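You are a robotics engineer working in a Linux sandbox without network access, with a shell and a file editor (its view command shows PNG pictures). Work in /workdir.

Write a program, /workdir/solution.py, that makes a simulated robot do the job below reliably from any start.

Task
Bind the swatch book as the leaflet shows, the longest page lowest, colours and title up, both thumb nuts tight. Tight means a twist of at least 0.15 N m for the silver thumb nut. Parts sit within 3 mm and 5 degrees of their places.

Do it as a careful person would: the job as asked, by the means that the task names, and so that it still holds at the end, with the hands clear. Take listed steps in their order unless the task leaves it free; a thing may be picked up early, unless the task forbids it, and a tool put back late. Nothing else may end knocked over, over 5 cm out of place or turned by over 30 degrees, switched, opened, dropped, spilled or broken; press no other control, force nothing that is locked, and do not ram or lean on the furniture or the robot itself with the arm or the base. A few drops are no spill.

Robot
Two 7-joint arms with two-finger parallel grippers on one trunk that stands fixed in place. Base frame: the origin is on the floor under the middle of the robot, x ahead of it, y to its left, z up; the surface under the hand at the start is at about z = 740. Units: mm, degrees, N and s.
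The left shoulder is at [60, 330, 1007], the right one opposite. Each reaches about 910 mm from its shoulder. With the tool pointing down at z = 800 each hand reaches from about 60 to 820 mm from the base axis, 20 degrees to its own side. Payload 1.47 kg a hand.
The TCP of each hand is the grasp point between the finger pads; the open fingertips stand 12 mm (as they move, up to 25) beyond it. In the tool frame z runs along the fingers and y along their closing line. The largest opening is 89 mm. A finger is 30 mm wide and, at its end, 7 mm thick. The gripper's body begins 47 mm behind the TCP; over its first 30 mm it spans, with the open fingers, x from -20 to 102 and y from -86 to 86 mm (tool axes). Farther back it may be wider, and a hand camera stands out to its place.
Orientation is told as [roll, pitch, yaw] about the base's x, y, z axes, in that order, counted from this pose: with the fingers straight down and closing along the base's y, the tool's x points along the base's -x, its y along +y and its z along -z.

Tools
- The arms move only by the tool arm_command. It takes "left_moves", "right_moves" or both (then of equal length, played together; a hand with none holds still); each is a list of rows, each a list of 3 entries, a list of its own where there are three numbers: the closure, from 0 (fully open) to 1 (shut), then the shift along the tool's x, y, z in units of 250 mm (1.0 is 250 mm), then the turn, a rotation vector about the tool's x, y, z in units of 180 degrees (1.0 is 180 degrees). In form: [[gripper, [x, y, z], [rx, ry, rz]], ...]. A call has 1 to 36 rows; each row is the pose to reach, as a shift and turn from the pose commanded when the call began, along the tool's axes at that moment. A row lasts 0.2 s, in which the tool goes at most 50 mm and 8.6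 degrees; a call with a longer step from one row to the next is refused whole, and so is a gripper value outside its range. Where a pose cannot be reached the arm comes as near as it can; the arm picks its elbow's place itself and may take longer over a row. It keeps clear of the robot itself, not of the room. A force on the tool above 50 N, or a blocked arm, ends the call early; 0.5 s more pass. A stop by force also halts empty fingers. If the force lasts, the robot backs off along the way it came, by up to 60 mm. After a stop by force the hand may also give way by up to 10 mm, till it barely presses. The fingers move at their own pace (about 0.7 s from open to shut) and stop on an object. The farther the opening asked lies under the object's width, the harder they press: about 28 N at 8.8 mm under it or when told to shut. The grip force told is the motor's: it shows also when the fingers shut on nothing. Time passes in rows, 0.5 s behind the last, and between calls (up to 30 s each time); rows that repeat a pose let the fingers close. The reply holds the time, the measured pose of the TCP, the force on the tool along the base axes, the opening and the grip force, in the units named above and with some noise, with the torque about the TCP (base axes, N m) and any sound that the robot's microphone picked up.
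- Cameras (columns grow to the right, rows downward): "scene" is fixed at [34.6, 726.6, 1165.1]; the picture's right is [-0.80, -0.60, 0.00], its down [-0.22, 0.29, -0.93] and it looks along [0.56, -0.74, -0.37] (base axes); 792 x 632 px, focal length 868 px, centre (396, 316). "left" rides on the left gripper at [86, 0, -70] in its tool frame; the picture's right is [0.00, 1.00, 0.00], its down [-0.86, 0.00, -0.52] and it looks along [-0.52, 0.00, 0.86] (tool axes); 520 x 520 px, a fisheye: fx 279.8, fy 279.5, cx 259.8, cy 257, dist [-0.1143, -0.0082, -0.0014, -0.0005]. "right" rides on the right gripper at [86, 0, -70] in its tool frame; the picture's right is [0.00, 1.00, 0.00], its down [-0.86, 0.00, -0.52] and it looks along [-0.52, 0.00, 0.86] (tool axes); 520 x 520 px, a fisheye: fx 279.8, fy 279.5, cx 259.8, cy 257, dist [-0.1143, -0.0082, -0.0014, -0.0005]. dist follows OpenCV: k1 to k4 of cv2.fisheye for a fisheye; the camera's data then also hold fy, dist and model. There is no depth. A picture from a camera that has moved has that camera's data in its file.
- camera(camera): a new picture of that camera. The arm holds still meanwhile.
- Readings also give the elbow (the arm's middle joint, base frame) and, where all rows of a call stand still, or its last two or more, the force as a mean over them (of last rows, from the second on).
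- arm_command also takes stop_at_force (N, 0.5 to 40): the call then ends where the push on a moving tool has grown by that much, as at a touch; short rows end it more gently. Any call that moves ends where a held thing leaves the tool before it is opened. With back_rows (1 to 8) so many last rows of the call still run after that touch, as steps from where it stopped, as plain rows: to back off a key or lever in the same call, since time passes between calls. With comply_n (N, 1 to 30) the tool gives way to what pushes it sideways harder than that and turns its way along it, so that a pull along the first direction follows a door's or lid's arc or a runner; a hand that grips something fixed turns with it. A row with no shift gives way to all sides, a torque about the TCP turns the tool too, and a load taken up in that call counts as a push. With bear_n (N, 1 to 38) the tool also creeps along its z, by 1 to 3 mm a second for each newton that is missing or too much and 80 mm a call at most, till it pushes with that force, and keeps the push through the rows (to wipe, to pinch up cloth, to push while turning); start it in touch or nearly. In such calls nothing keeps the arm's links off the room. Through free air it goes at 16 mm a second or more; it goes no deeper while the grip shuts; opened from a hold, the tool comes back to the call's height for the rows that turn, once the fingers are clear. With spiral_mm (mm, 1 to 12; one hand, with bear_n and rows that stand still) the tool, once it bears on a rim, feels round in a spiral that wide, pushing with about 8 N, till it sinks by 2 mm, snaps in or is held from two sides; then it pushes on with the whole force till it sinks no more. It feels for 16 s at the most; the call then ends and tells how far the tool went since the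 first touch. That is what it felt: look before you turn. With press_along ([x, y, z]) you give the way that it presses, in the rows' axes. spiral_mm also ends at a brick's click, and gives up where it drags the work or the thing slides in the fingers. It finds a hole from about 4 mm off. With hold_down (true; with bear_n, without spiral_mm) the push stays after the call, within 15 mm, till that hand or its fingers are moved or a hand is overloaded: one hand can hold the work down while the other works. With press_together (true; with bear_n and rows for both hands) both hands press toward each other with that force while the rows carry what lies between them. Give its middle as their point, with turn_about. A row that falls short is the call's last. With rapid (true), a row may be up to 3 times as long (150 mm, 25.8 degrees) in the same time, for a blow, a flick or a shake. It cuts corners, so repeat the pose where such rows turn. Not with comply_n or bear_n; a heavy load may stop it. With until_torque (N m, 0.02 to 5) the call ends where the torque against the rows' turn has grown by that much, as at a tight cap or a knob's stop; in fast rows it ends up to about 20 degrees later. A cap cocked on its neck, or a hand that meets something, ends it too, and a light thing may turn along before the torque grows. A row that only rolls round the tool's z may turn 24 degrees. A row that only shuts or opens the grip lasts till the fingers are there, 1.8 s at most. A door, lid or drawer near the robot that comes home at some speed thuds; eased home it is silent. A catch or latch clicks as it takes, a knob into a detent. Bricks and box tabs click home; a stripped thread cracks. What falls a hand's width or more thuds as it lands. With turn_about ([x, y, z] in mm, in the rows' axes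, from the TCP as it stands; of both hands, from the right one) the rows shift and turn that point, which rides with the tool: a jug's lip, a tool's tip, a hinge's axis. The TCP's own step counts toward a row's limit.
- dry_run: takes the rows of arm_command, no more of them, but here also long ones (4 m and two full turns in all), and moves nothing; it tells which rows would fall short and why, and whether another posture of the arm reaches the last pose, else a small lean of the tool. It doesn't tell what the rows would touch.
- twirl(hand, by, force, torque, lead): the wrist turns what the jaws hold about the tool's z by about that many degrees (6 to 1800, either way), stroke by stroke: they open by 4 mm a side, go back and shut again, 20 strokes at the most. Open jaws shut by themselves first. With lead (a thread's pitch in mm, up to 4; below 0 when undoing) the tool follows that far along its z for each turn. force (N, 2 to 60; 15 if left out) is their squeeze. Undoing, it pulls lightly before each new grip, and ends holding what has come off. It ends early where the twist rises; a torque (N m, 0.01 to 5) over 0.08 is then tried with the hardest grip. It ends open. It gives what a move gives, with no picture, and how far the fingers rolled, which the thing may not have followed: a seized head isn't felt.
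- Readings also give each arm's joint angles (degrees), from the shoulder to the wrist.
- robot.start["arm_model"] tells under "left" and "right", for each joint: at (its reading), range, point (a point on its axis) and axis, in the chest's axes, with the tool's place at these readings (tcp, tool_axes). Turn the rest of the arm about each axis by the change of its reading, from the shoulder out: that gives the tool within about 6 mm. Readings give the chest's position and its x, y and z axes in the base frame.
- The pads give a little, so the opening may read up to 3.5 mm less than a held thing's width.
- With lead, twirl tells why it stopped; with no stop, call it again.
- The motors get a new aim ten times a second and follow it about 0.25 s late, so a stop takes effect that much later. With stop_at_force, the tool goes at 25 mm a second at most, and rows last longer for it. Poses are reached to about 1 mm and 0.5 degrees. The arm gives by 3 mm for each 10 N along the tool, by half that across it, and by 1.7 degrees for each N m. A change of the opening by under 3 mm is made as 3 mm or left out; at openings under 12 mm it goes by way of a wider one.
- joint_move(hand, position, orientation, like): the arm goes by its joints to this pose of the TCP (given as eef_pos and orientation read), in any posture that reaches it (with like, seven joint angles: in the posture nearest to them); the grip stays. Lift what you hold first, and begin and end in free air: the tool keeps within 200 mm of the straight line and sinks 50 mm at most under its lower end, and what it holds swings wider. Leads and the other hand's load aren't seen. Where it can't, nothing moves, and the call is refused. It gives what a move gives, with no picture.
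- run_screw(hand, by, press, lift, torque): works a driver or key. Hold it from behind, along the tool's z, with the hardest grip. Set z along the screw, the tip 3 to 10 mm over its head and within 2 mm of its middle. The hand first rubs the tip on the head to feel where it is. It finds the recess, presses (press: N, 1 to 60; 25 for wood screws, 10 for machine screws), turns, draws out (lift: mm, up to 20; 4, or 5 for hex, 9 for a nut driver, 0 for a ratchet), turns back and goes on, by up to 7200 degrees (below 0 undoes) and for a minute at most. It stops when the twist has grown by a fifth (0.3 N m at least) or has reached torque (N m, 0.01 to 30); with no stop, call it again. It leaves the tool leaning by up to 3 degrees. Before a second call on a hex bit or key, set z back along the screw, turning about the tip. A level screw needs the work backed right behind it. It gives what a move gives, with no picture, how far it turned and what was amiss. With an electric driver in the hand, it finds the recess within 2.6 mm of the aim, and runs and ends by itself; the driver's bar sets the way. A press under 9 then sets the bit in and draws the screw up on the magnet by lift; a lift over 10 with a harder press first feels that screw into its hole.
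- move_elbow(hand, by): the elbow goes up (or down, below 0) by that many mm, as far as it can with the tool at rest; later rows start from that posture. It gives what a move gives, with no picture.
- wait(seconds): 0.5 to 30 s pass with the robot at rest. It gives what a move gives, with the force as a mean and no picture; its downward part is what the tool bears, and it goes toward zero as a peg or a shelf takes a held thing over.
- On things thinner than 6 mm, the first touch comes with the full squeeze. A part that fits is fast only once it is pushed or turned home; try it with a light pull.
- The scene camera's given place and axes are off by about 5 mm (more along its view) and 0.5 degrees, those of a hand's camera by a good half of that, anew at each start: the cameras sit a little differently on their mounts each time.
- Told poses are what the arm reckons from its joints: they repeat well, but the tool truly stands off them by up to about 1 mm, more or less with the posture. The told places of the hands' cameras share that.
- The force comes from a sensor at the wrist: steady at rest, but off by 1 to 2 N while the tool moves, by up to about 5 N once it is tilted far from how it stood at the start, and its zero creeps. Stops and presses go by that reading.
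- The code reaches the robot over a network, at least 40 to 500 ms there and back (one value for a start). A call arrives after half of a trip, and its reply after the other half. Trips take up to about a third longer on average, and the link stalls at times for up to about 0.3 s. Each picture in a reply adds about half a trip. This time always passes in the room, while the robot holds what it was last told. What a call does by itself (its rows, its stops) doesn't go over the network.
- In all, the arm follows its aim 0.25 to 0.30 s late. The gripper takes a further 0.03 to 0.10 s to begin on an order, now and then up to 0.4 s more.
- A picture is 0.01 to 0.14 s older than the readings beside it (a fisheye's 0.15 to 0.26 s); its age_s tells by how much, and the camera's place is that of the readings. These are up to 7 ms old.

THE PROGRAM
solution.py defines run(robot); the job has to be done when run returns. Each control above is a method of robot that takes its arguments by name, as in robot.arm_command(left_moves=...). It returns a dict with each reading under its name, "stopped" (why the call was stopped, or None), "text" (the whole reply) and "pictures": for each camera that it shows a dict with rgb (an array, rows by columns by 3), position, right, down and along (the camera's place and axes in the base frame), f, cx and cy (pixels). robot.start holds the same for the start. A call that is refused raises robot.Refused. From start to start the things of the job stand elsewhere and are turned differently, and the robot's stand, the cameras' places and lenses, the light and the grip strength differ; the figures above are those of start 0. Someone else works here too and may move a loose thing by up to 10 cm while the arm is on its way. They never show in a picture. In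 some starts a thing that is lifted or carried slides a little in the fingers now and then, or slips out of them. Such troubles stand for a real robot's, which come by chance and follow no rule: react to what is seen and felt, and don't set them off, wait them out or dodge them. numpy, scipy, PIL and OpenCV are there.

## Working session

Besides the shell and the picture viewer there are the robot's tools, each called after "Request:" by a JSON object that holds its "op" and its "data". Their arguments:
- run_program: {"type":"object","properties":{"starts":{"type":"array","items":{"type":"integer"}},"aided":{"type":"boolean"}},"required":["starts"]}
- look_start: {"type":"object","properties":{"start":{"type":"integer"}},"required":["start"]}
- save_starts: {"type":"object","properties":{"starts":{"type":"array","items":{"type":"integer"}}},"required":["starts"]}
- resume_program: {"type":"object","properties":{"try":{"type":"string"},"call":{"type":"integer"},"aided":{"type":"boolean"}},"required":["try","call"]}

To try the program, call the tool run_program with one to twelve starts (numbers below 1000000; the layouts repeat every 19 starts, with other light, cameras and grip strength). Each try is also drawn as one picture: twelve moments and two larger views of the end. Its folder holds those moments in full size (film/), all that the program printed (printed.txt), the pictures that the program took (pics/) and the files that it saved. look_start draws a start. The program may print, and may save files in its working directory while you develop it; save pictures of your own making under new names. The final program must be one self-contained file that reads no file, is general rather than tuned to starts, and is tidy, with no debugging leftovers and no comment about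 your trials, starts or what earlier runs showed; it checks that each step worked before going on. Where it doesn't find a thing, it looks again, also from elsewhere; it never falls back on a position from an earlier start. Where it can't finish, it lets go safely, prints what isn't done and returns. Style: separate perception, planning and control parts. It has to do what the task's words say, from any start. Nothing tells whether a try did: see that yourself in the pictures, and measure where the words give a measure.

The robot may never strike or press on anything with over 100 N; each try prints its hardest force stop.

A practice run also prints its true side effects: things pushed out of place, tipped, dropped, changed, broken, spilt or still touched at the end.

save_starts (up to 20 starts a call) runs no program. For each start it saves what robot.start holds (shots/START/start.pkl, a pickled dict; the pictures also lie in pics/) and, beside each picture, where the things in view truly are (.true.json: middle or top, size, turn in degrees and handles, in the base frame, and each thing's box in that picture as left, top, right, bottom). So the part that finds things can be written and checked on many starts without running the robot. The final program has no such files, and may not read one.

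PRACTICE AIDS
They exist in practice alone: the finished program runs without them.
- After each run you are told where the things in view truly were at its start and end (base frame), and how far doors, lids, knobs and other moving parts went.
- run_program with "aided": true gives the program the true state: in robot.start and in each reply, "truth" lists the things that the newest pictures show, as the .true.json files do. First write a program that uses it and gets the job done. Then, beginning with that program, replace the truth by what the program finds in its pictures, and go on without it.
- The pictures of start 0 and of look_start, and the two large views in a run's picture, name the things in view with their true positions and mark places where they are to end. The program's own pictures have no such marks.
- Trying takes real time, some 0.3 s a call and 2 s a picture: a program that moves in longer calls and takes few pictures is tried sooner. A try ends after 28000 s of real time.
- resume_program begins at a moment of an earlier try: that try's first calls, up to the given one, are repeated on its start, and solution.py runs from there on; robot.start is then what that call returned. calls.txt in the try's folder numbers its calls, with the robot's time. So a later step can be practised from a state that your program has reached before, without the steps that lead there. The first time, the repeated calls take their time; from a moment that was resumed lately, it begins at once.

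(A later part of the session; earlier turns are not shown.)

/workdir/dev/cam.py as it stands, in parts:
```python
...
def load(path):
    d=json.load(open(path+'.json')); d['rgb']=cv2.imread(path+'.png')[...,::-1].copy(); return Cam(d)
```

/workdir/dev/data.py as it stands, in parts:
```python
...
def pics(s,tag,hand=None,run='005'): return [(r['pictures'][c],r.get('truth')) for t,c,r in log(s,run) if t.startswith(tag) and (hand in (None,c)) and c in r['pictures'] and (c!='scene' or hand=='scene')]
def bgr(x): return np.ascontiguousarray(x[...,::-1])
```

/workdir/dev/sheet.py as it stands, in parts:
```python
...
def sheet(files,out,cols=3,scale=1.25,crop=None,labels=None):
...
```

View /workdir/v/a.png

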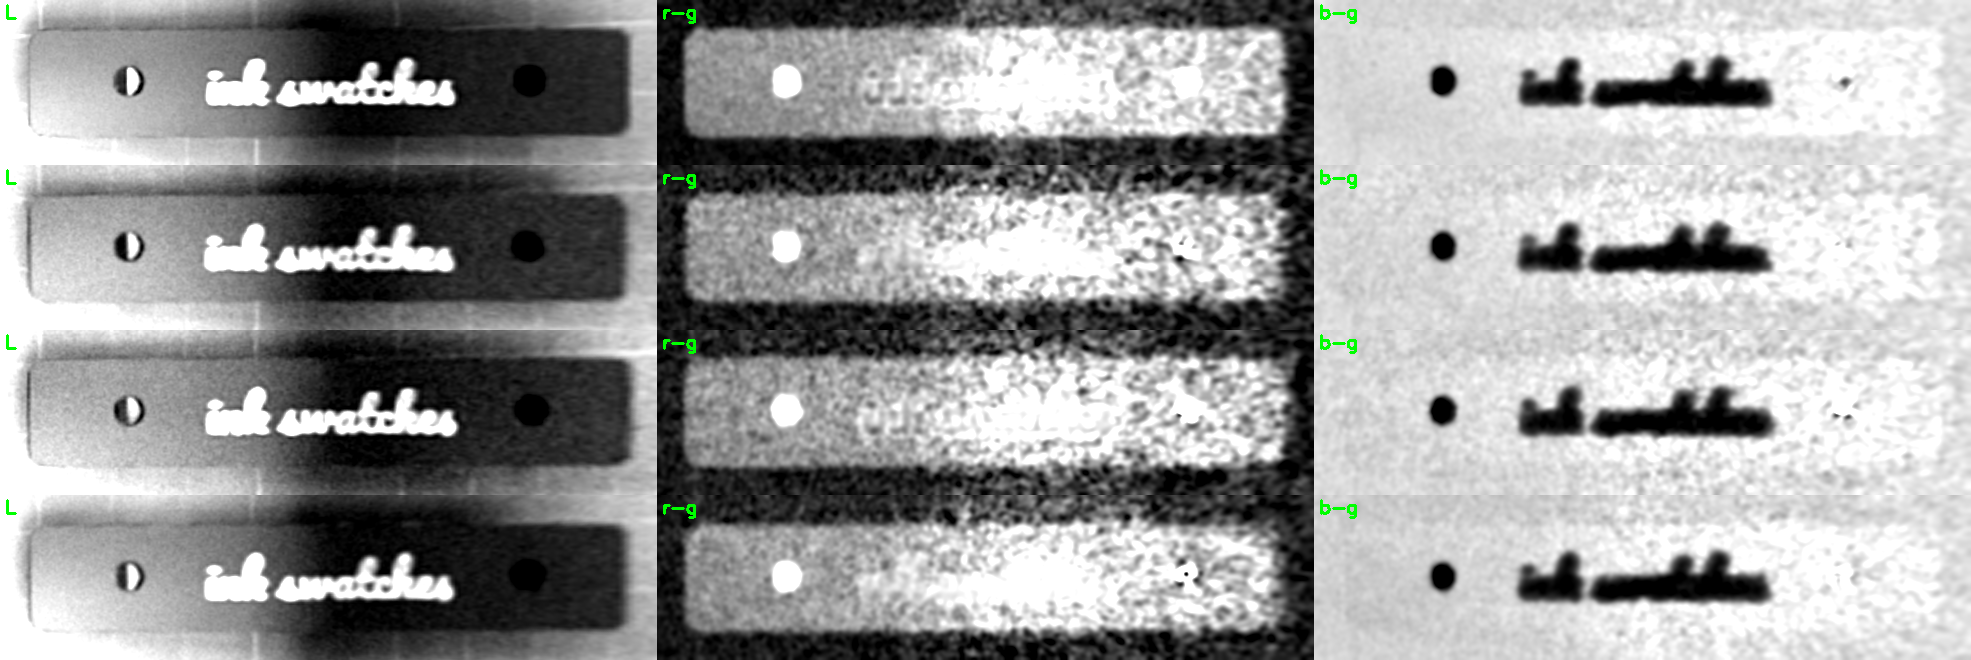

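```bash
cd /workdir; ls; ls dev; cat dev/p0_geometry.py
```

```text
dev
pics
runs
shots
solution.py
start0
v
base.py
cam.py
corr.pkl
data.py
e1.py
e2.py
e3.py
e4.py
p0_geometry.py
p1_perception.py
sheet.py
t_cal.py
t_cal2.py
t_cov.py
t_parts.py
"""Binds a swatch book: four pages and a cover go over the posts of the back, then two thumb nuts.

Units are mm, degrees and N. A part's frame has its origin in the middle of its top face and z up;
a plate's x runs along its length and its y towards the spine.
"""
from dataclasses import dataclass
from itertools import product

import cv2
import numpy as np
from scipy.ndimage import gaussian_filter1d
from scipy.spatial.transform import Rotation

# ======================================================================================
# Geometry
# ======================================================================================

X, Y, Z = np.eye(3)


def unit(v):
    return v / np.maximum(np.linalg.norm(v, axis=-1, keepdims=True), 1e-9)


def turn(axis, degrees):
    return Rotation.from_rotvec(np.asarray(axis, float) * degrees, degrees=True).as_matrix()


def heading(v):
    return float(np.degrees(np.arctan2(v[1], v[0])))


def wrapped(degrees):
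    return (degrees + 180.0) % 360.0 - 180.0


def angle_between(a, b):
    return float(np.degrees(np.arctan2(np.linalg.norm(np.cross(a, b)), a @ b)))


def shortest_turn(a, b):
    """The smallest rotation that takes direction a to direction b."""
    return turn(unit(np.cross(a, b)), angle_between(a, b))


class Pose:
    """A rigid placement. `a @ b` composes two poses; `a @ points` places points."""

    def __init__(self, R=np.eye(3), t=(0.0, 0.0, 0.0)):
        self.R, self.t = np.array(R, float), np.array(t, float)

    def __matmul__(self, other):
        if isinstance(other, Pose):
            return Pose(self.R @ other.R, self.R @ other.t + self.t)
        return np.asarray(other, float) @ self.R.T + self.t

    def inv(self):
        return Pose(self.R.T, -self.R.T @ self.t)

    def moved(self, shift):
        return Pose(self.R, self.t + shift)

    def at_height(self, z):
        return Pose(self.R, [self.t[0], self.t[1], z])

    def nudged(self, step):
        """Shifted by step[:3] and turned about its own origin by the rotation vector step[3:6]."""
        return Pose(turn(step[3:6], 1.0) @ self.R, self.t + step[:3])

    def levelled(self):
        return Pose(turn(Z, self.yaw), self.t)

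    @property
    def yaw(self):
        return heading(self.R[:, 0])

    @property
    def tilt(self):
        return angle_between(self.R[:, 2], Z)


@dataclass
class Box:
    pose: Pose
    low: tuple
    high: tuple

    def hides(self, eye, points):
        """Which of the points lie behind this box, seen from the eye."""
        to_box = self.pose.inv()
        start, way = to_box @ eye, (points - eye) @ self.pose.R
        way = np.where(np.abs(way) < 1e-9, 1e-9, way)
        a, b = (np.array(self.low) - start) / way, (np.array(self.high) - start) / way
        enter, leave = np.minimum(a, b).max(-1), np.maximum(a, b).min(-1)
        return (enter < leave) & (leave > 0) & (enter < 1)

    def distance(self, points):
        local = self.pose.inv() @ points
        return np.linalg.norm(local - np.clip(local, self.low, self.high), axis=-1)


# ======================================================================================
# The parts and the gripper
# ======================================================================================

@dataclass(frozen=True)
class Plate:
    name: str
    look: str
    width: float
    thickness: float
    length: float = 150.0
    corner: float = 4.0
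    spine: float = 13.0

    def holes(self):
        """The middles of the two holes (of the two posts, for the back) in the top face."""
        y = self.width / 2 - self.spine
        return np.array([[-POST_SPAN / 2, y, 0.0], [POST_SPAN / 2, y, 0.0]])

    def box(self, pose, margin=0.0):
        half = np.array([self.length, self.width]) / 2 + margin
        return Box(pose, (*-half, -self.thickness), (*half, 0.0))


BOARD = Plate("project board", "board", 300.0, 8.0, length=720.0, corner=1.0)
BACK = Plate("book back", "wood", 71.0, 6.0, length=156.0, corner=5.0, spine=15.0)
PAGES = [Plate("blue page", "blue", 59.0, 3.0), Plate("teal page", "teal", 51.0, 3.0),
         Plate("orange page", "orange", 43.0, 3.0), Plate("pink page", "pink", 35.0, 3.0)]
COVER = Plate("cover", "black", 27.0, 4.0)
LEAVES = PAGES + [COVER]
POST_SPAN, POST_HEIGHT, POST_RADIUS, HOLE_RADIUS = 100.0, 25.0, 3.0, 3.7
NUT_RADIUS, NUT_HEIGHT, NUT_BORE, NUT_PITCH = 12.0, 14.0, 3.1, 1.0
RAIL_HEIGHT = 11.0
TABLE_Z = 740.0

MAX_OPENING = 88.8


def finger_reach(opening):
    """How far the fingertips stand beyond the TCP; they swing on 55 mm links."""
    sideways = 35.5 - (MAX_OPENING - opening) / 2
    return float(np.sqrt(55.0 ** 2 - sideways ** 2)) - 30.2


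def gripper_boxes(tool, opening):
    """Fingers, links and body of a gripper as boxes."""
    half, tip = opening / 2, finger_reach(opening)
    boxes = [Box(tool, (-40, -60, -260), (45, 60, -52))]
    for side in (-1, 1):
        for x, y, z in (((-16.5, 16.5), (half - 1, half + 9), (tip - 18, tip + 1)),
                        ((-17, 17), (half - 1, half + 15), (tip - 45, tip - 18)),
                        ((-22, 22), (half - 3, half + 50), (-55, tip - 45))):
            low, high = sorted((side * y[0], side * y[1]))
            boxes.append(Box(tool, (x[0], low, z[0]), (x[1], high, z[1])))
    return boxes
```

```bash
cd /workdir; cat dev/p1_perception.py
```

```text
# ======================================================================================
# Perception: pictures
# ======================================================================================

HUES = {"blue": 247.0, "teal": 205.0, "orange": 52.0, "pink": 10.0}


def camera_pose(picture):
    axes = np.array([picture["right"], picture["down"], picture["along"]], float).T
    left, _, right = np.linalg.svd(axes)
    return Pose(left @ right, picture["position"])


def look_map(rgb, look):
    """A picture that is high where a surface of that look is."""
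    red, green, blue = np.moveaxis(rgb, -1, 0)
    light, redness, yellowness = (red + green + blue) / 3, red - green, (red + green) / 2 - blue
    if look in HUES:
        c, s = np.cos(np.radians(HUES[look])), np.sin(np.radians(HUES[look]))
        return np.maximum(c * redness + s * yellowness - 0.8 * np.abs(c * yellowness - s * redness), 0)
    return {"wood": 0.5 * light + 0.7 * yellowness, "black": 1.5 * (red + blue - 2 * green) - light,
            "board": -light, "light": light}[look]


class View:
    """One picture of a hand camera, with the boxes that stand in front of it."""

    def __init__(self, picture, correction=Pose(), blockers=()):
        self.told = camera_pose(picture)
        self.pose = self.told @ correction
        self.rgb = np.asarray(picture["rgb"], np.float32)
        self.focal = np.array([picture["f"], picture["fy"]], float)
        self.centre = np.array([picture["cx"], picture["cy"]], float)
        self.distortion = np.array(picture["dist"], float)
        self.blockers = list(blockers)
        self._maps = {}

    def map(self, look):
        if look not in self._maps:
            self._maps[look] = look_map(self.rgb, look).astype(np.float32)
        return self._maps[look]

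    def project(self, points, pose=None):
        pose = pose or self.pose
        q = (points - pose.t) @ pose.R
        radial = np.maximum(np.hypot(q[..., 0], q[..., 1]), 1e-9)
        angle = np.minimum(np.arctan2(radial, q[..., 2]), 1.4)
        bent = angle * np.polyval([*self.distortion[::-1], 1.0], angle ** 2)
        return q[..., :2] * (bent / radial)[..., None] * self.focal + self.centre

    def sees(self, points, blockers=()):
        seen = np.linalg.norm(self.project(points) - self.centre, axis=-1) < 0.475 * len(self.rgb)
        for box in [*self.blockers, *blockers]:
            seen &= ~box.hides(self.pose.t, points)
        return seen

    def top_view(self, points):
        """The colours at a grid of points, and which of them are in sight."""
        return sample(self.rgb, self.project(points)), self.sees(points)


def sample(image, pixels):
    pixels = pixels.astype(np.float32)
    return cv2.remap(image, pixels[..., 0], pixels[..., 1], cv2.INTER_CUBIC, borderMode=cv2.BORDER_REPLICATE)


def grid(pose, length, width, step):
    """Points over a rectangle in the pose's xy plane; columns run along x, rows along y."""
    x, y = np.meshgrid(np.arange(-length / 2, length / 2 + 1e-6, step), np.arange(-width / 2, width / 2 + 1e-6, step))
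    return pose @ np.stack([x, y, np.zeros_like(x)], -1)


# ======================================================================================
# Perception: fitting a part's edges to pictures
# ======================================================================================

@dataclass
class Contour:
    """Edge points of a part in its own frame. `sign` is 1 where the look map falls outwards, 0 where
    it may go either way; `group` tells the outline (0) from holes (1)."""
    points: np.ndarray
    normals: np.ndarray
    sign: np.ndarray
    group: np.ndarray

    def only(self, keep):
        return Contour(self.points[keep], self.normals[keep], self.sign[keep], self.group[keep])

    def tangents(self):
        return np.cross(Z, self.normals)


def circle(count):
    angles = (np.arange(count) + 0.5) * 2 * np.pi / count
    return np.stack([np.cos(angles), np.sin(angles), np.zeros(count)], -1)


def plate_contour(plate, eye):
    """The edges of a plate that tell its place, for an eye given in the plate's frame."""
    points, normals = [], []
    margin = 0.2 if plate in PAGES else 0.0  # a page's colour stops just short of its rim
    for normal, out, span in ((X, plate.length, plate.width), (Y, plate.width, plate.length)):
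        free = span / 2 - plate.corner - 1
        along = np.linspace(-free, free, int(np.clip(free, 12, 60)))[:, None] * np.cross(Z, normal)
        for side in (-1, 1):
            points.append(side * normal * (out / 2 - margin) + along)
            normals.append(np.tile(side * normal, (len(along), 1)))
    outline = sum(map(len, points))
    if plate in LEAVES:
        for hole in plate.holes():
            points.append(hole + HOLE_RADIUS * circle(16))
            normals.append(-circle(16))
    points, normals = np.vstack(points), np.vstack(normals)
    group = (np.arange(len(points)) >= outline).astype(int)
    sign = np.ones(len(points))
    if plate is COVER:
        # Its side faces are black like its top, so its edge is where the side face ends.
        side_seen = ((eye - points) * normals).sum(-1) > 0
        points[side_seen & (group == 0), 2] = -plate.thickness
        sign[group == 1] = 0
    return Contour(points, normals, sign, group)


@dataclass
class Matches:
    """Edges found in one view, each across its contour point's line in the picture."""
    view: View
    points: np.ndarray
    pixels: np.ndarray
    across: np.ndarray
    weights: np.ndarray
    group: np.ndarray

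    def misses(self, pose, camera=None):
        return ((self.view.project(pose @ self.points, camera) - self.pixels) * self.across).sum(-1)


def match_edges(view, look, contour, tangents, pose, reach, weakest):
    """Looks for an edge within `reach` pixels of each contour point."""
    at = view.project(pose @ contour.points)
    along = unit(view.project(pose @ (contour.points + 0.1 * tangents)) - at)
    across = np.stack([-along[:, 1], along[:, 0]], -1)
    outward = view.project(pose @ (contour.points + 0.1 * contour.normals)) - at
    across *= np.where((across * outward).sum(-1) < 0, -1.0, 1.0)[:, None]
    offsets = np.arange(-np.ceil(reach) - 3, np.ceil(reach) + 3.1, 0.5)
    line = at[:, None] + offsets[:, None] * across[:, None]
    spread = np.where(contour.group == 0, 1.0, 0.4)[:, None, None] * along[:, None]
    profile = np.mean([sample(view.map(look), line + k * spread) for k in (-2, -1, 0, 1, 2)], 0)
    fall = -2 * gaussian_filter1d(profile, 1.4, axis=1, order=1, mode="nearest")
    fall = np.where(contour.sign[:, None] == 0, np.abs(fall), fall * contour.sign[:, None])
    peak = (fall >= np.roll(fall, 1, 1)) & (fall > np.roll(fall, -1, 1)) & (np.abs(offsets) <= reach)
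    best = np.argmax(np.where(peak, fall * (1 - 0.5 * (offsets / reach) ** 2), -1), 1).clip(1, len(offsets) - 2)
    rows = np.arange(len(at))
    before, top, after = fall[rows, best - 1], fall[rows, best], fall[rows, best + 1]
    fraction = np.clip(0.5 * (before - after) / np.minimum(before - 2 * top + after, -1e-6), -1, 1)
    weights = np.where(peak[rows, best], np.clip(top / weakest - 0.5, 0, 1), 0)
    return Matches(view, contour.points, at + (offsets[best] + 0.5 * fraction)[:, None] * across, across,
                   weights, contour.group)


def plate_matches(view, plate, pose, reach_mm, blockers=()):
    contour = plate_contour(plate, pose.inv() @ view.pose.t)
    contour = contour.only(view.sees(pose @ contour.points, blockers))
    if len(contour.points) < 8:
        return None
    reach = max(reach_mm * view.focal[0] / np.linalg.norm(pose.t - view.pose.t), 2.0)
    return match_edges(view, plate.look, contour, contour.tangents(), pose, reach, 1.5 if plate is COVER else 6.0)


def robust_solve(misses, weights, start, sigma, scale, rounds=3):
    """Gauss-Newton on pixel misses, with Cauchy weights and a prior that holds the unknowns near zero."""
    x, sigma = np.array(start, float), np.asarray(sigma, float)
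    for _ in range(rounds):
        miss = misses(x)
        jacobian = np.stack([(misses(x + 1e-3 * e) - miss) * 1e3 for e in np.eye(len(x))], -1)
        w = weights / (1 + (miss / scale) ** 2) / max(scale, 0.7) ** 2
        normal = jacobian.T @ (w[:, None] * jacobian) + np.diag(sigma ** -2.0)
        x -= np.linalg.solve(normal, jacobian.T @ (w * miss) + x / sigma ** 2)
    return x, np.sqrt(np.diag(np.linalg.inv(normal)))


@dataclass
class Fit:
    """A fitted pose, the shares of the outline and of the holes that were found, the number of
    contour points in sight, and the uncertainty of each coordinate."""
    pose: Pose
    outline: float
    holes: float
    count: int
    doubt: np.ndarray


def fit_edges(find_matches, guess, sigma, reaches):
    """Moves a guessed pose onto the edges that find_matches(pose, reach) gives."""
    x = np.zeros(7)
    for reach in reaches:
        found = [m for m in find_matches(guess.nudged(x), reach) if m is not None]
        if not found:
            return Fit(guess, 0.0, 0.0, 0, np.full(6, np.inf))

        def misses(x):
            # The last unknown is the blur's spread of all edges.
            return np.concatenate([m.misses(guess.nudged(x)) + x[6] for m in found])

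        weights = np.concatenate([m.weights for m in found])
        x, doubt = robust_solve(misses, weights, x, [*sigma, 0.25], max(0.5, 0.6 * reach))
    hit = weights * (np.abs(misses(x)) < 0.9)
    group = np.concatenate([m.group for m in found])
    shares = [float(hit[group == g].mean()) if (group == g).any() else 0.0 for g in (0, 1)]
    return Fit(guess.nudged(x), *shares, len(hit), doubt[:6])


LYING = (20, 20, 3, 0.3, 0.3, 10)
FREE = (20, 20, 10, 8, 8, 10)


def fit_plate(views, plate, guess, sigma=FREE, reach=5.0, blockers=()):
    reaches = [r for r in (12, 8, 5, 5, 3, 2) if r <= reach] + [1.2, 0.8, 0.6]
    return fit_edges(lambda pose, r: [plate_matches(v, plate, pose, r, blockers) for v in views],
                     guess, sigma, reaches)


def fit_camera_mount(views, plate, guess, top_z):
    """The correction of a hand camera's told pose that makes all views of a lying plate agree.

    Returns it with the plate's pose and the smallest share of edges that a view then finds."""
    guess, x = guess.levelled().at_height(top_z), np.zeros(13)
    sigma = [20, 20, 0.05, 0.1, 0.1, 10, 5, 5, 5, 1, 1, 1, 0.25]
    for reach in (8, 5, 3, 2, 1.2, 0.8, 0.8):
        for view in views:
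            view.pose = view.told @ Pose().nudged(x[6:12])
        found = [m for m in (plate_matches(v, plate, guess.nudged(x), reach) for v in views) if m is not None]

        def misses(x):
            pose, correction = guess.nudged(x), Pose().nudged(x[6:12])
            return [m.misses(pose, m.view.told @ correction) + x[12] for m in found]

        weights = np.concatenate([m.weights for m in found])
        x, _ = robust_solve(lambda x: np.concatenate(misses(x)), weights, x, sigma, max(0.7, 0.6 * reach))
    agreement = min(np.mean(m.weights * (np.abs(miss) < 1.5)) for m, miss in zip(found, misses(x)))
    return Pose().nudged(x[6:12]), guess.nudged(x), float(agreement)
```

```bash
cd /workdir; cat dev/base.py; cat dev/data.py; cat dev/t_cal.py; cat dev/sheet.py
```

```text
import numpy as np, cv2, pickle, time
from scipy.spatial.transform import Rotation as Rot
R_DOWN = np.diag([-1.0, 1.0, -1.0])
def rpy_to_R(rpy): return Rot.from_euler('xyz', rpy, degrees=True).as_matrix() @ R_DOWN
def down(yaw): return rpy_to_R([0,0,yaw])
def tip_reach(w): return 12 + np.sqrt(55**2-(35.465-(88.8-w)/2)**2)-42.04
class Ex:
    def __init__(s, robot):
        s.r=robot; s.last=robot.start; s.g={'left':0.0,'right':0.0}; s.log=[]
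    def upd(s,rep,tag=''):
        s.last={**s.last,**rep}; return rep
    def pose(s,h): return np.array(s.last[h+'_eef_pos'],float), rpy_to_R(s.last[h+'_orientation'])
    def rows(s,h,p,R,step=40,ang=8,g=None,hold=0):
        p0,R0=s.pose(h)
        p=p0 if p is None else np.array(p,float); R=R0 if R is None else R
        d=R0.T@(p-p0); rv=Rot.from_matrix(R0.T@R).as_rotvec(degrees=True)
        n=max(1,int(np.ceil(max(np.linalg.norm(d)/step,np.linalg.norm(rv)/ang))))
        if g is not None: s.g[h]=g
        rows=[[s.g[h],(d*k/n/250).tolist(),(rv*k/n/180).tolist()] for k in range(1,n+1)]
        return rows+[rows[-1]]*hold
    def move(s,h,p=None,R=None,step=40,ang=8,g=None,hold=0,**kw):
        rows=s.rows(h,p,R,step,ang,g,hold)
        rep=s.upd(s.r.arm_command(**{h+'_moves':rows},**kw))
        s.show(h,rep,p); return rep
    def grip(s,h,w,n=1):
        s.g[h]=float(np.clip(1-w/88.8,0,1))
        rep=s.upd(s.r.arm_command(**{h+'_moves':[[s.g[h],[0,0,0],[0,0,0]]]*n})); s.show(h,rep); return rep
    def show(s,h,rep,p=None):
        print('t',rep.get('time'),h,'aim',None if p is None else np.round(p,1),'pos',rep.get(h+'_eef_pos'),rep.get(h+'_orientation'),'F',rep.get(h+'_force'),'T',rep.get(h+'_torque'),'w',rep.get(h+'_width'),rep.get(h+'_gripper_force'),'stop',rep.get('stopped'),'pics',list(rep.get('pictures',{})))
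    def pic(s,c,tag=''):
        rep=s.upd(s.r.camera(camera=c)); s.log.append((tag,c,rep)); return rep['pictures'][c]
    def save(s,name='log.pkl'): pickle.dump(s.log,open(name,'wb'))
def thing(truth,name): return [t for t in truth if t['name']==name]
import pickle,numpy as np,cv2,sys
sys.path.insert(0,'/workdir/dev')
from sheet import sheet
STARTS=[0,2,7,12,5,6,15,16,17]
def log(s,run='005'): return pickle.load(open(f'/workdir/runs/{run}_start{s}/log.pkl','rb'))
def pics(s,tag,hand=None,run='005'): return [(r['pictures'][c],r.get('truth')) for t,c,r in log(s,run) if t.startswith(tag) and (hand in (None,c)) and c in r['pictures'] and (c!='scene' or hand=='scene')]
def bgr(x): return np.ascontiguousarray(x[...,::-1])
import sys; sys.path.insert(0,'/workdir/dev')
exec(open('/workdir/dev/p0_geometry.py').read()+open('/workdir/dev/p1_perception.py').read())
from data import *
import pickle,time
np.set_printoptions(precision=2,suppress=True,linewidth=170)
R_DOWN=np.diag([-1.,1,-1])
def toolpose(rep,h): return Pose(Rotation.from_euler('xyz',rep[h+'_orientation'],degrees=True).as_matrix()@R_DOWN,rep[h+'_eef_pos'])
def mount(s,h):
    st=pickle.load(open(f'/workdir/shots/{s}/start.pkl','rb')); return toolpose(st,h).inv()@camera_pose(st['pictures'][h])
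def mkview(s,h,p,corr=Pose(),w=88.8):
    tool=camera_pose(p)@mount(s,h).inv(); return View(p,corr,gripper_boxes(tool,w))
def tpose(t,top=None): return Pose(turn(Z,t['yaw']),[*t['centre'][:2],t['foot_top_z'][1] if top is None else top])
def find(T,key): return [t for t in T if key in t['name']][0]
def p6(p): return np.r_[p.t,Rotation.from_matrix(p.R).as_rotvec(degrees=True)]
if __name__=='__main__':
  out={}
  for s in STARTS:
    for h,pl,key in (('left',PAGES[3],'pink'),('right',PAGES[1],'teal')):
        P=pics(s,'cal',h); views=[mkview(s,h,p) for p,T in P]; t=find(P[0][1],key)
        tz=[r for tg,c,r in log(s) if tg=='touch' and c==h][0][h+'_eef_pos'][2]-finger_reach(0)
        t0=time.time(); corr,pose,ag=fit_camera_mount(views,pl,tpose(t),tz); out[s,h]=(corr.R,corr.t)
        print(s,h,'corr',p6(corr),'pose',p6(pose)-p6(tpose(t)),round(ag,2),round(time.time()-t0,1))
        if s in (0,2):
          for v in views:
            f=fit_plate([v],pl,pose,reach=2); print('      ',p6(f.pose)-p6(pose),round(f.outline,2),round(f.holes,2),f.count,f.doubt)
  pickle.dump(out,open('/workdir/dev/corr.pkl','wb'))
  print(p6(mount(0,'left')),p6(mount(2,'right')))
  for key,pl in zip(('blue','teal','orange','pink'),PAGES):
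    hs=[]
    for s in STARTS:
      for p,T in pics(s,'survey'):
        v=View(p); g=grid(tpose(find(T,key)),130,pl.width-12,2); rgb,seen=v.top_view(g); c=rgb.reshape(-1,3)
        a=c[:,0]-c[:,1]; b=(c[:,0]+c[:,1])/2-c[:,2]; hs.append(np.c_[(np.degrees(np.arctan2(b,a))+60)%360-60,np.hypot(a,b),np.hypot(a,b)/c.mean(1)])
    print(key,np.percentile(np.vstack(hs),[3,25,50,75,97],axis=0).T)
import sys,cv2,numpy as np,os
def sheet(files,out,cols=3,scale=1.25,crop=None,labels=None):
    ims=[]
    for i,f in enumerate(files):
        im=cv2.imread(f) if isinstance(f,str) else f
        if crop: im=im[crop[1]:crop[3],crop[0]:crop[2]]
        im=cv2.resize(im,None,fx=scale,fy=scale,interpolation=cv2.INTER_CUBIC)
        lab=labels[i] if labels else (os.path.basename(f)[:-4] if isinstance(f,str) else str(i))
        cv2.putText(im,lab,(5,18),0,0.6,(0,255,0),2)
        ims.append(im)
    h=max(i.shape[0] for i in ims); w=max(i.shape[1] for i in ims)
    ims=[cv2.copyMakeBorder(i,0,h-i.shape[0],0,w-i.shape[1],0) for i in ims]
    while len(ims)%cols: ims.append(np.zeros_like(ims[0]))
    cv2.imwrite(out,np.vstack([np.hstack(ims[i:i+cols]) for i in range(0,len(ims),cols)]))
if __name__=='__main__':
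    sheet(sys.argv[4:],sys.argv[1],int(sys.argv[2]),float(sys.argv[3]))
```

```bash
cd /workdir; cat dev/t_parts.py; echo ------; cat dev/t_cov.py; echo -----; cat dev/e4.py; echo ----; cat dev/e3.py; ls runs; ls start0/pics
```

```text
exec(open('/workdir/dev/t_cal.py').read().split("if __name__")[0])
C=pickle.load(open('/workdir/dev/corr.pkl','rb'))
post=[]
for s in STARTS:
    for h in ('left','right'):
        corr=Pose(*C[s,h])
        p,T=pics(s,'book',h)[0]; v=mkview(s,h,p,corr)
        try: g=tpose(find(T,'back'),754)
        except IndexError:
            b=tpose(find(T,'blue')); g=Pose(turn(Z,b.yaw-2),b.t); g=Pose(g.R,g@[210,-7,0]).at_height(754)
        f=fit_plate([v],BACK,g); f2=fit_plate([v],BACK,g,LYING)
        # post tops
        tops=[]
        for hp in BACK.holes():
            c=circle(24); con=Contour(c*2.2,c,np.ones(24),np.ones(24,int)); gp=f2.pose@Pose(t=hp+[0,0,25])
            ft=fit_edges(lambda pose,r:[match_edges(v,'light',con,con.tangents(),pose,max(r*2,1.5),4)],gp,(5,5,.01,.01,.01,.01),[1.5,1,1,.7])
            tops.append(f2.pose.inv()@ft.pose.t)
        post.append(np.r_[tops[0][:2],tops[1][:2]])
        print(s,h,'back',p6(f.pose)-p6(g),round(f.outline,2),f.count,'lying',(p6(f2.pose)-p6(g))[[0,1,2,5]],post[-1])
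print(np.median(post[0::2],0),np.median(post[1::2],0))
for s in STARTS:
    corr=Pose(*C[s,'right'])
    for tag,pl,key in (('high black',COVER,'cover'),('low black',COVER,'cover')):
        p,T=pics(s,tag,'right')[0]; v=mkview(s,'right',p,corr); g=tpose(find(T,key))
        f=fit_plate([v],pl,g.nudged(np.array([2,-2,0,0,0,1.])))
        print(s,tag,p6(f.pose)-p6(g),round(f.outline,2),round(f.holes,2),f.count)
------
exec(open('/workdir/dev/t_cal.py').read().split("if __name__")[0])
C=pickle.load(open('/workdir/dev/corr.pkl','rb'))
ims=[]
for s in [0,6,16,5]:
    corr=Pose(*C[s,'right'])
    p,T=pics(s,'low black','right')[0]; v=mkview(s,'right',p,corr); g=tpose(find(T,'cover'),763)
    f=fit_plate([v],COVER,g,(20,20,.1,.1,.1,10))
    G=grid(f.pose,164,41,0.25)[::-1]; rgb,_=v.top_view(G)
    r,gg,b=np.moveaxis(rgb,-1,0); L=rgb.mean(-1)
    def n(x): lo,hi=np.percentile(x,[2,90]); return cv2.cvtColor(np.clip((x-lo)/(hi-lo)*255,0,255).astype(np.uint8),cv2.COLOR_GRAY2BGR)
    ims+=[n(L),n(cv2.GaussianBlur((r-gg)/L,(0,0),2)),n(cv2.GaussianBlur((b-gg)/L,(0,0),2))]
sheet(ims,'/workdir/v/a.png',3,1,labels=['L','r-g','b-g']*4)
-----
Z=np.array([0,0,1.])
SH={'left':np.array([60,330,1007.]),'right':np.array([60,-330,1007.])}
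def stretch(h,p,R):
    z=R[:,2]; v=SH[h]-(p-247*z); a=v@z
    return np.hypot(a,np.linalg.norm(v-a*z)-76)
def reachable(h,p,R):
    d=p-SH[h]; ax=np.cross(d,Z); ax/=np.linalg.norm(ax)
    for lean in range(0,40,2):
        R2=Rot.from_rotvec(ax*lean,degrees=True).as_matrix()@R
        if stretch(h,p,R2)<632: break
    return R2
def run(robot):
    e=Ex(robot); T=robot.start['truth']
    def go(h,p,yaw,**k):
        p=np.array(p,float); e.move(h,p,reachable(h,p,down(yaw)),hold=2,**k)
    go('left',[450,190,980],0); go('right',[450,-190,980],0)
    e.pic('left','survey'); e.pic('right','survey'); e.pic('scene','survey')
    T=T+e.last['truth']
    bl=thing(T,'blue swatch page')[0]; th=bl['yaw']+88
    n=np.array([np.cos(np.radians(th)),np.sin(np.radians(th)),0]); u=np.array([-n[1],n[0],0])
    cb=np.array(bl['centre'])-7*n-210*u; cb[2]=754
    nuts=[t for t in robot.start['truth'] if 'nut' in t['name']]
    go('right',[400,-400,950],0)
    for h,sg,cal,others in [('left',1,'pink swatch page',['blue swatch page']),('right',-1,'teal swatch page',['orange swatch page','black book cover'])]:
        t=thing(T,cal)[0]; c=np.array(t['centre']); c[2]=762; y0=t['yaw']+90
        go(h,c+Z*160,y0+sg*90); e.pic(h,'cal')
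        for dy in (200,90,-10):
            go(h,c+Z*65,y0+sg*dy); e.pic(h,'cal')
        go(h,c+Z*35,y0+sg*90); e.pic(h,'cal')
        go(h,c+Z*33,y0+sg*90,g=1.0); e.grip(h,0)
        r=e.move(h,c+Z*18,None,step=1,stop_at_force=2.5); e.log.append(('touch',h,r))
        go(h,c+Z*70,y0+sg*90); e.grip(h,88.8)
        for name in others:
            t=thing(T,name)[0]; c=np.array(t['centre']); y0=t['yaw']+90
            go(h,c+Z*100+sg*u*50,y0+sg*90); e.pic(h,'high '+name)
            go(h,c+Z*50,y0+sg*90); e.pic(h,'low '+name)
            go(h,c+Z*90,y0+sg*90)
        go(h,cb+Z*90-n*60+sg*u*60,th+sg*90); e.pic(h,'book')
        for t in nuts:
            c=np.array(t['centre'])
            if (c-cb)@u*sg>0:
                go(h,c+Z*90+sg*u*60,th+sg*90); e.pic(h,'nut a')
                go(h,c+Z*70,th); e.pic(h,'nut b')
                go(h,c+Z*100,th)
        go(h,[400,400*sg,950],0)
    e.save()
----
def axes(yaw):
    u=np.array([np.cos(np.radians(yaw)),np.sin(np.radians(yaw)),0]); return u,np.array([u[1],-u[0],0])
def brief(r):
    print('   TEXT:',' | '.join(l for l in r['text'].split('\n') if not l.startswith(('left_','right_','chest','time'))))
    print('   ',[(t['name'][-8:],t['centre'],t['yaw'],t['tilt']) for t in r.get('truth',[]) if 'nut' in t['name'] or 'back' in t['name']])
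def run(robot):
    e=Ex(robot)
    cb=np.array([575.6,67.8,0]); yb=98
    u,n=axes(yb); Z=np.array([0,0,1.]); h='left'
    def goto(h,p,R,**k): e.move(h,p,R,hold=1,**k)
    c=np.array([671,306,0.]); R=down(yb); zg=748+3+tip_reach(24)
    e.move(h,c+Z*850,R,g=1-44/88.8)
    e.pic(h,'above')
    goto(h,c+Z*(zg+20),R); e.pic(h,'near')
    goto(h,c+Z*zg,R,step=10); e.grip(h,14); e.pic(h,'gripped')
    e.move(h,c+Z*(zg+50),R,step=15); e.pic(h,'lifted')
    tgt=cb+n*19.5+u*50
    goto(h,tgt+Z*(zg+50),R,step=25)
    goto(h,tgt+Z*(zg+34),R,step=10); goto(h,tgt+Z*(zg+34),R,step=10); e.pic(h,'over')
    r=e.move(h,tgt+Z*(zg+20),R,step=1,stop_at_force=3); brief(r)
    e.pic(h,'touch'); brief(e.last)
    for k in range(4):
        r=e.upd(robot.twirl(hand=h,by=360 if k==0 else 1800,force=15,torque=0.2,lead=1.0)); e.show(h,r); brief(r); print(r.keys()); print(r['left_joint angles'])
        e.pic(h,'twirl%d'%k); brief(e.last)
    p,R=e.pose(h)
    e.grip(h,44)
    e.move(h,p+Z*60,R); e.pic(h,'end'); brief(e.last)
    e.save()
002_start0
003_start0
004_start0
005_start0
005_start11
005_start12
005_start15
005_start16
005_start17
005_start2
005_start5
005_start6
005_start7
000_left.json
000_left.png
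000_right.json
000_right.png
000_scene.json
000_scene.png
```

View /workdir/start0/pics/000_scene.png

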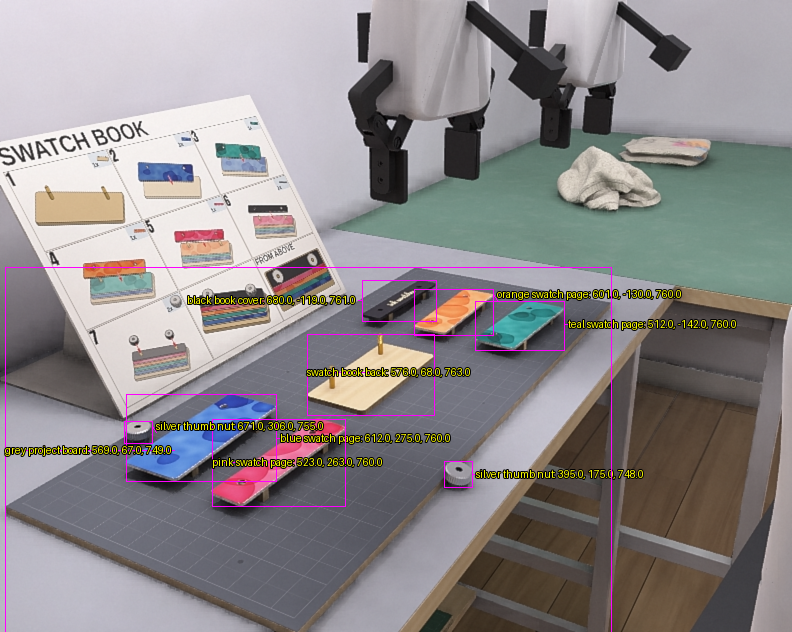

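```bash
cd /workdir; cat > dev/t_sv.py <<'E'
exec(open('/workdir/dev/t_cal.py').read().split("if __name__")[0])
ims=[];lab=[]
for s in [0,2,7]:
    for h in ('left','right'):
        p,T=pics(s,'survey',h)[0]; ims.append(bgr(p['rgb'])); lab.append(f'{s} {h}')
sheet(ims,'/workdir/v/a.png',3,1,labels=lab)
for s in range(19):
    import json,glob
    T=json.load(open(f'/workdir/shots/{s}/'+[f for f in __import__('os').listdir(f'/workdir/shots/{s}') if f.endswith('.json') and 'true' in f and 'scene' in f][0])) if 0 else None
E
python dev/t_sv.py; ls shots/0 shots/0/pics; cat shots/0/pics/*scene*true.json | head -c 1500
```

```text
shots/0:
pics
start.pkl

shots/0/pics:
000_left.json
000_left.png
000_left.true.json
000_right.json
000_right.png
000_right.true.json
000_scene.json
000_scene.png
000_scene.true.json
{"time_s": 0.0, "things": [{"name": "blue swatch page", "centre": [612.0, 275.0, 760.0], "size": [150.0, 59.0, 3.0], "yaw": -80.0, "tilt": 0, "foot_top_z": [759.0, 762.0], "box": [126, 394, 276, 481]}, {"name": "teal swatch page", "centre": [512.0, -142.0, 760.0], "size": [150.0, 51.0, 3.0], "yaw": -85.0, "tilt": 0, "foot_top_z": [759.0, 762.0], "box": [475, 301, 564, 350]}, {"name": "orange swatch page", "centre": [601.0, -130.0, 760.0], "size": [150.0, 43.0, 3.0], "yaw": -81.0, "tilt": 0, "foot_top_z": [759.0, 762.0], "box": [414, 289, 493, 335]}, {"name": "pink swatch page", "centre": [523.0, 263.0, 760.0], "size": [150.0, 35.0, 3.0], "yaw": -84.0, "tilt": 0, "foot_top_z": [759.0, 762.0], "box": [212, 419, 345, 506]}, {"name": "black book cover", "centre": [680.0, -119.0, 761.0], "size": [150.0, 27.0, 4.0], "yaw": -83.0, "tilt": 0, "foot_top_z": [759.0, 763.0], "box": [362, 280, 436, 321]}, {"name": "silver thumb nut", "centre": [671.0, 306.0, 755.0], "size": [24.0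, 24.0, 14.0], "yaw": -129.0, "tilt": 0, "foot_top_z": [748.0, 762.0], "box": [124, 421, 152, 443]}, {"name": "silver thumb nut", "centre": [395.0, 175.0, 748.0], "size": [24.0, 24.0, 14.0], "yaw": 153.0, "tilt": 12, "foot_top_z": [738.0, 758.0], "box": [444, 461, 472, 487]}, {"name": "swatch book back", "centre": [576.0, 68.0, 763.0], "size": [156.0, 71.0, 31.0], "yaw": -82.0, "tilt": 0, "foot_top_z": [748.0, 779.0], "box": [307, 334, 434, 415]}, {"name": "grey project board", "centre": [569.0, 67.0, 749.0], "si
```

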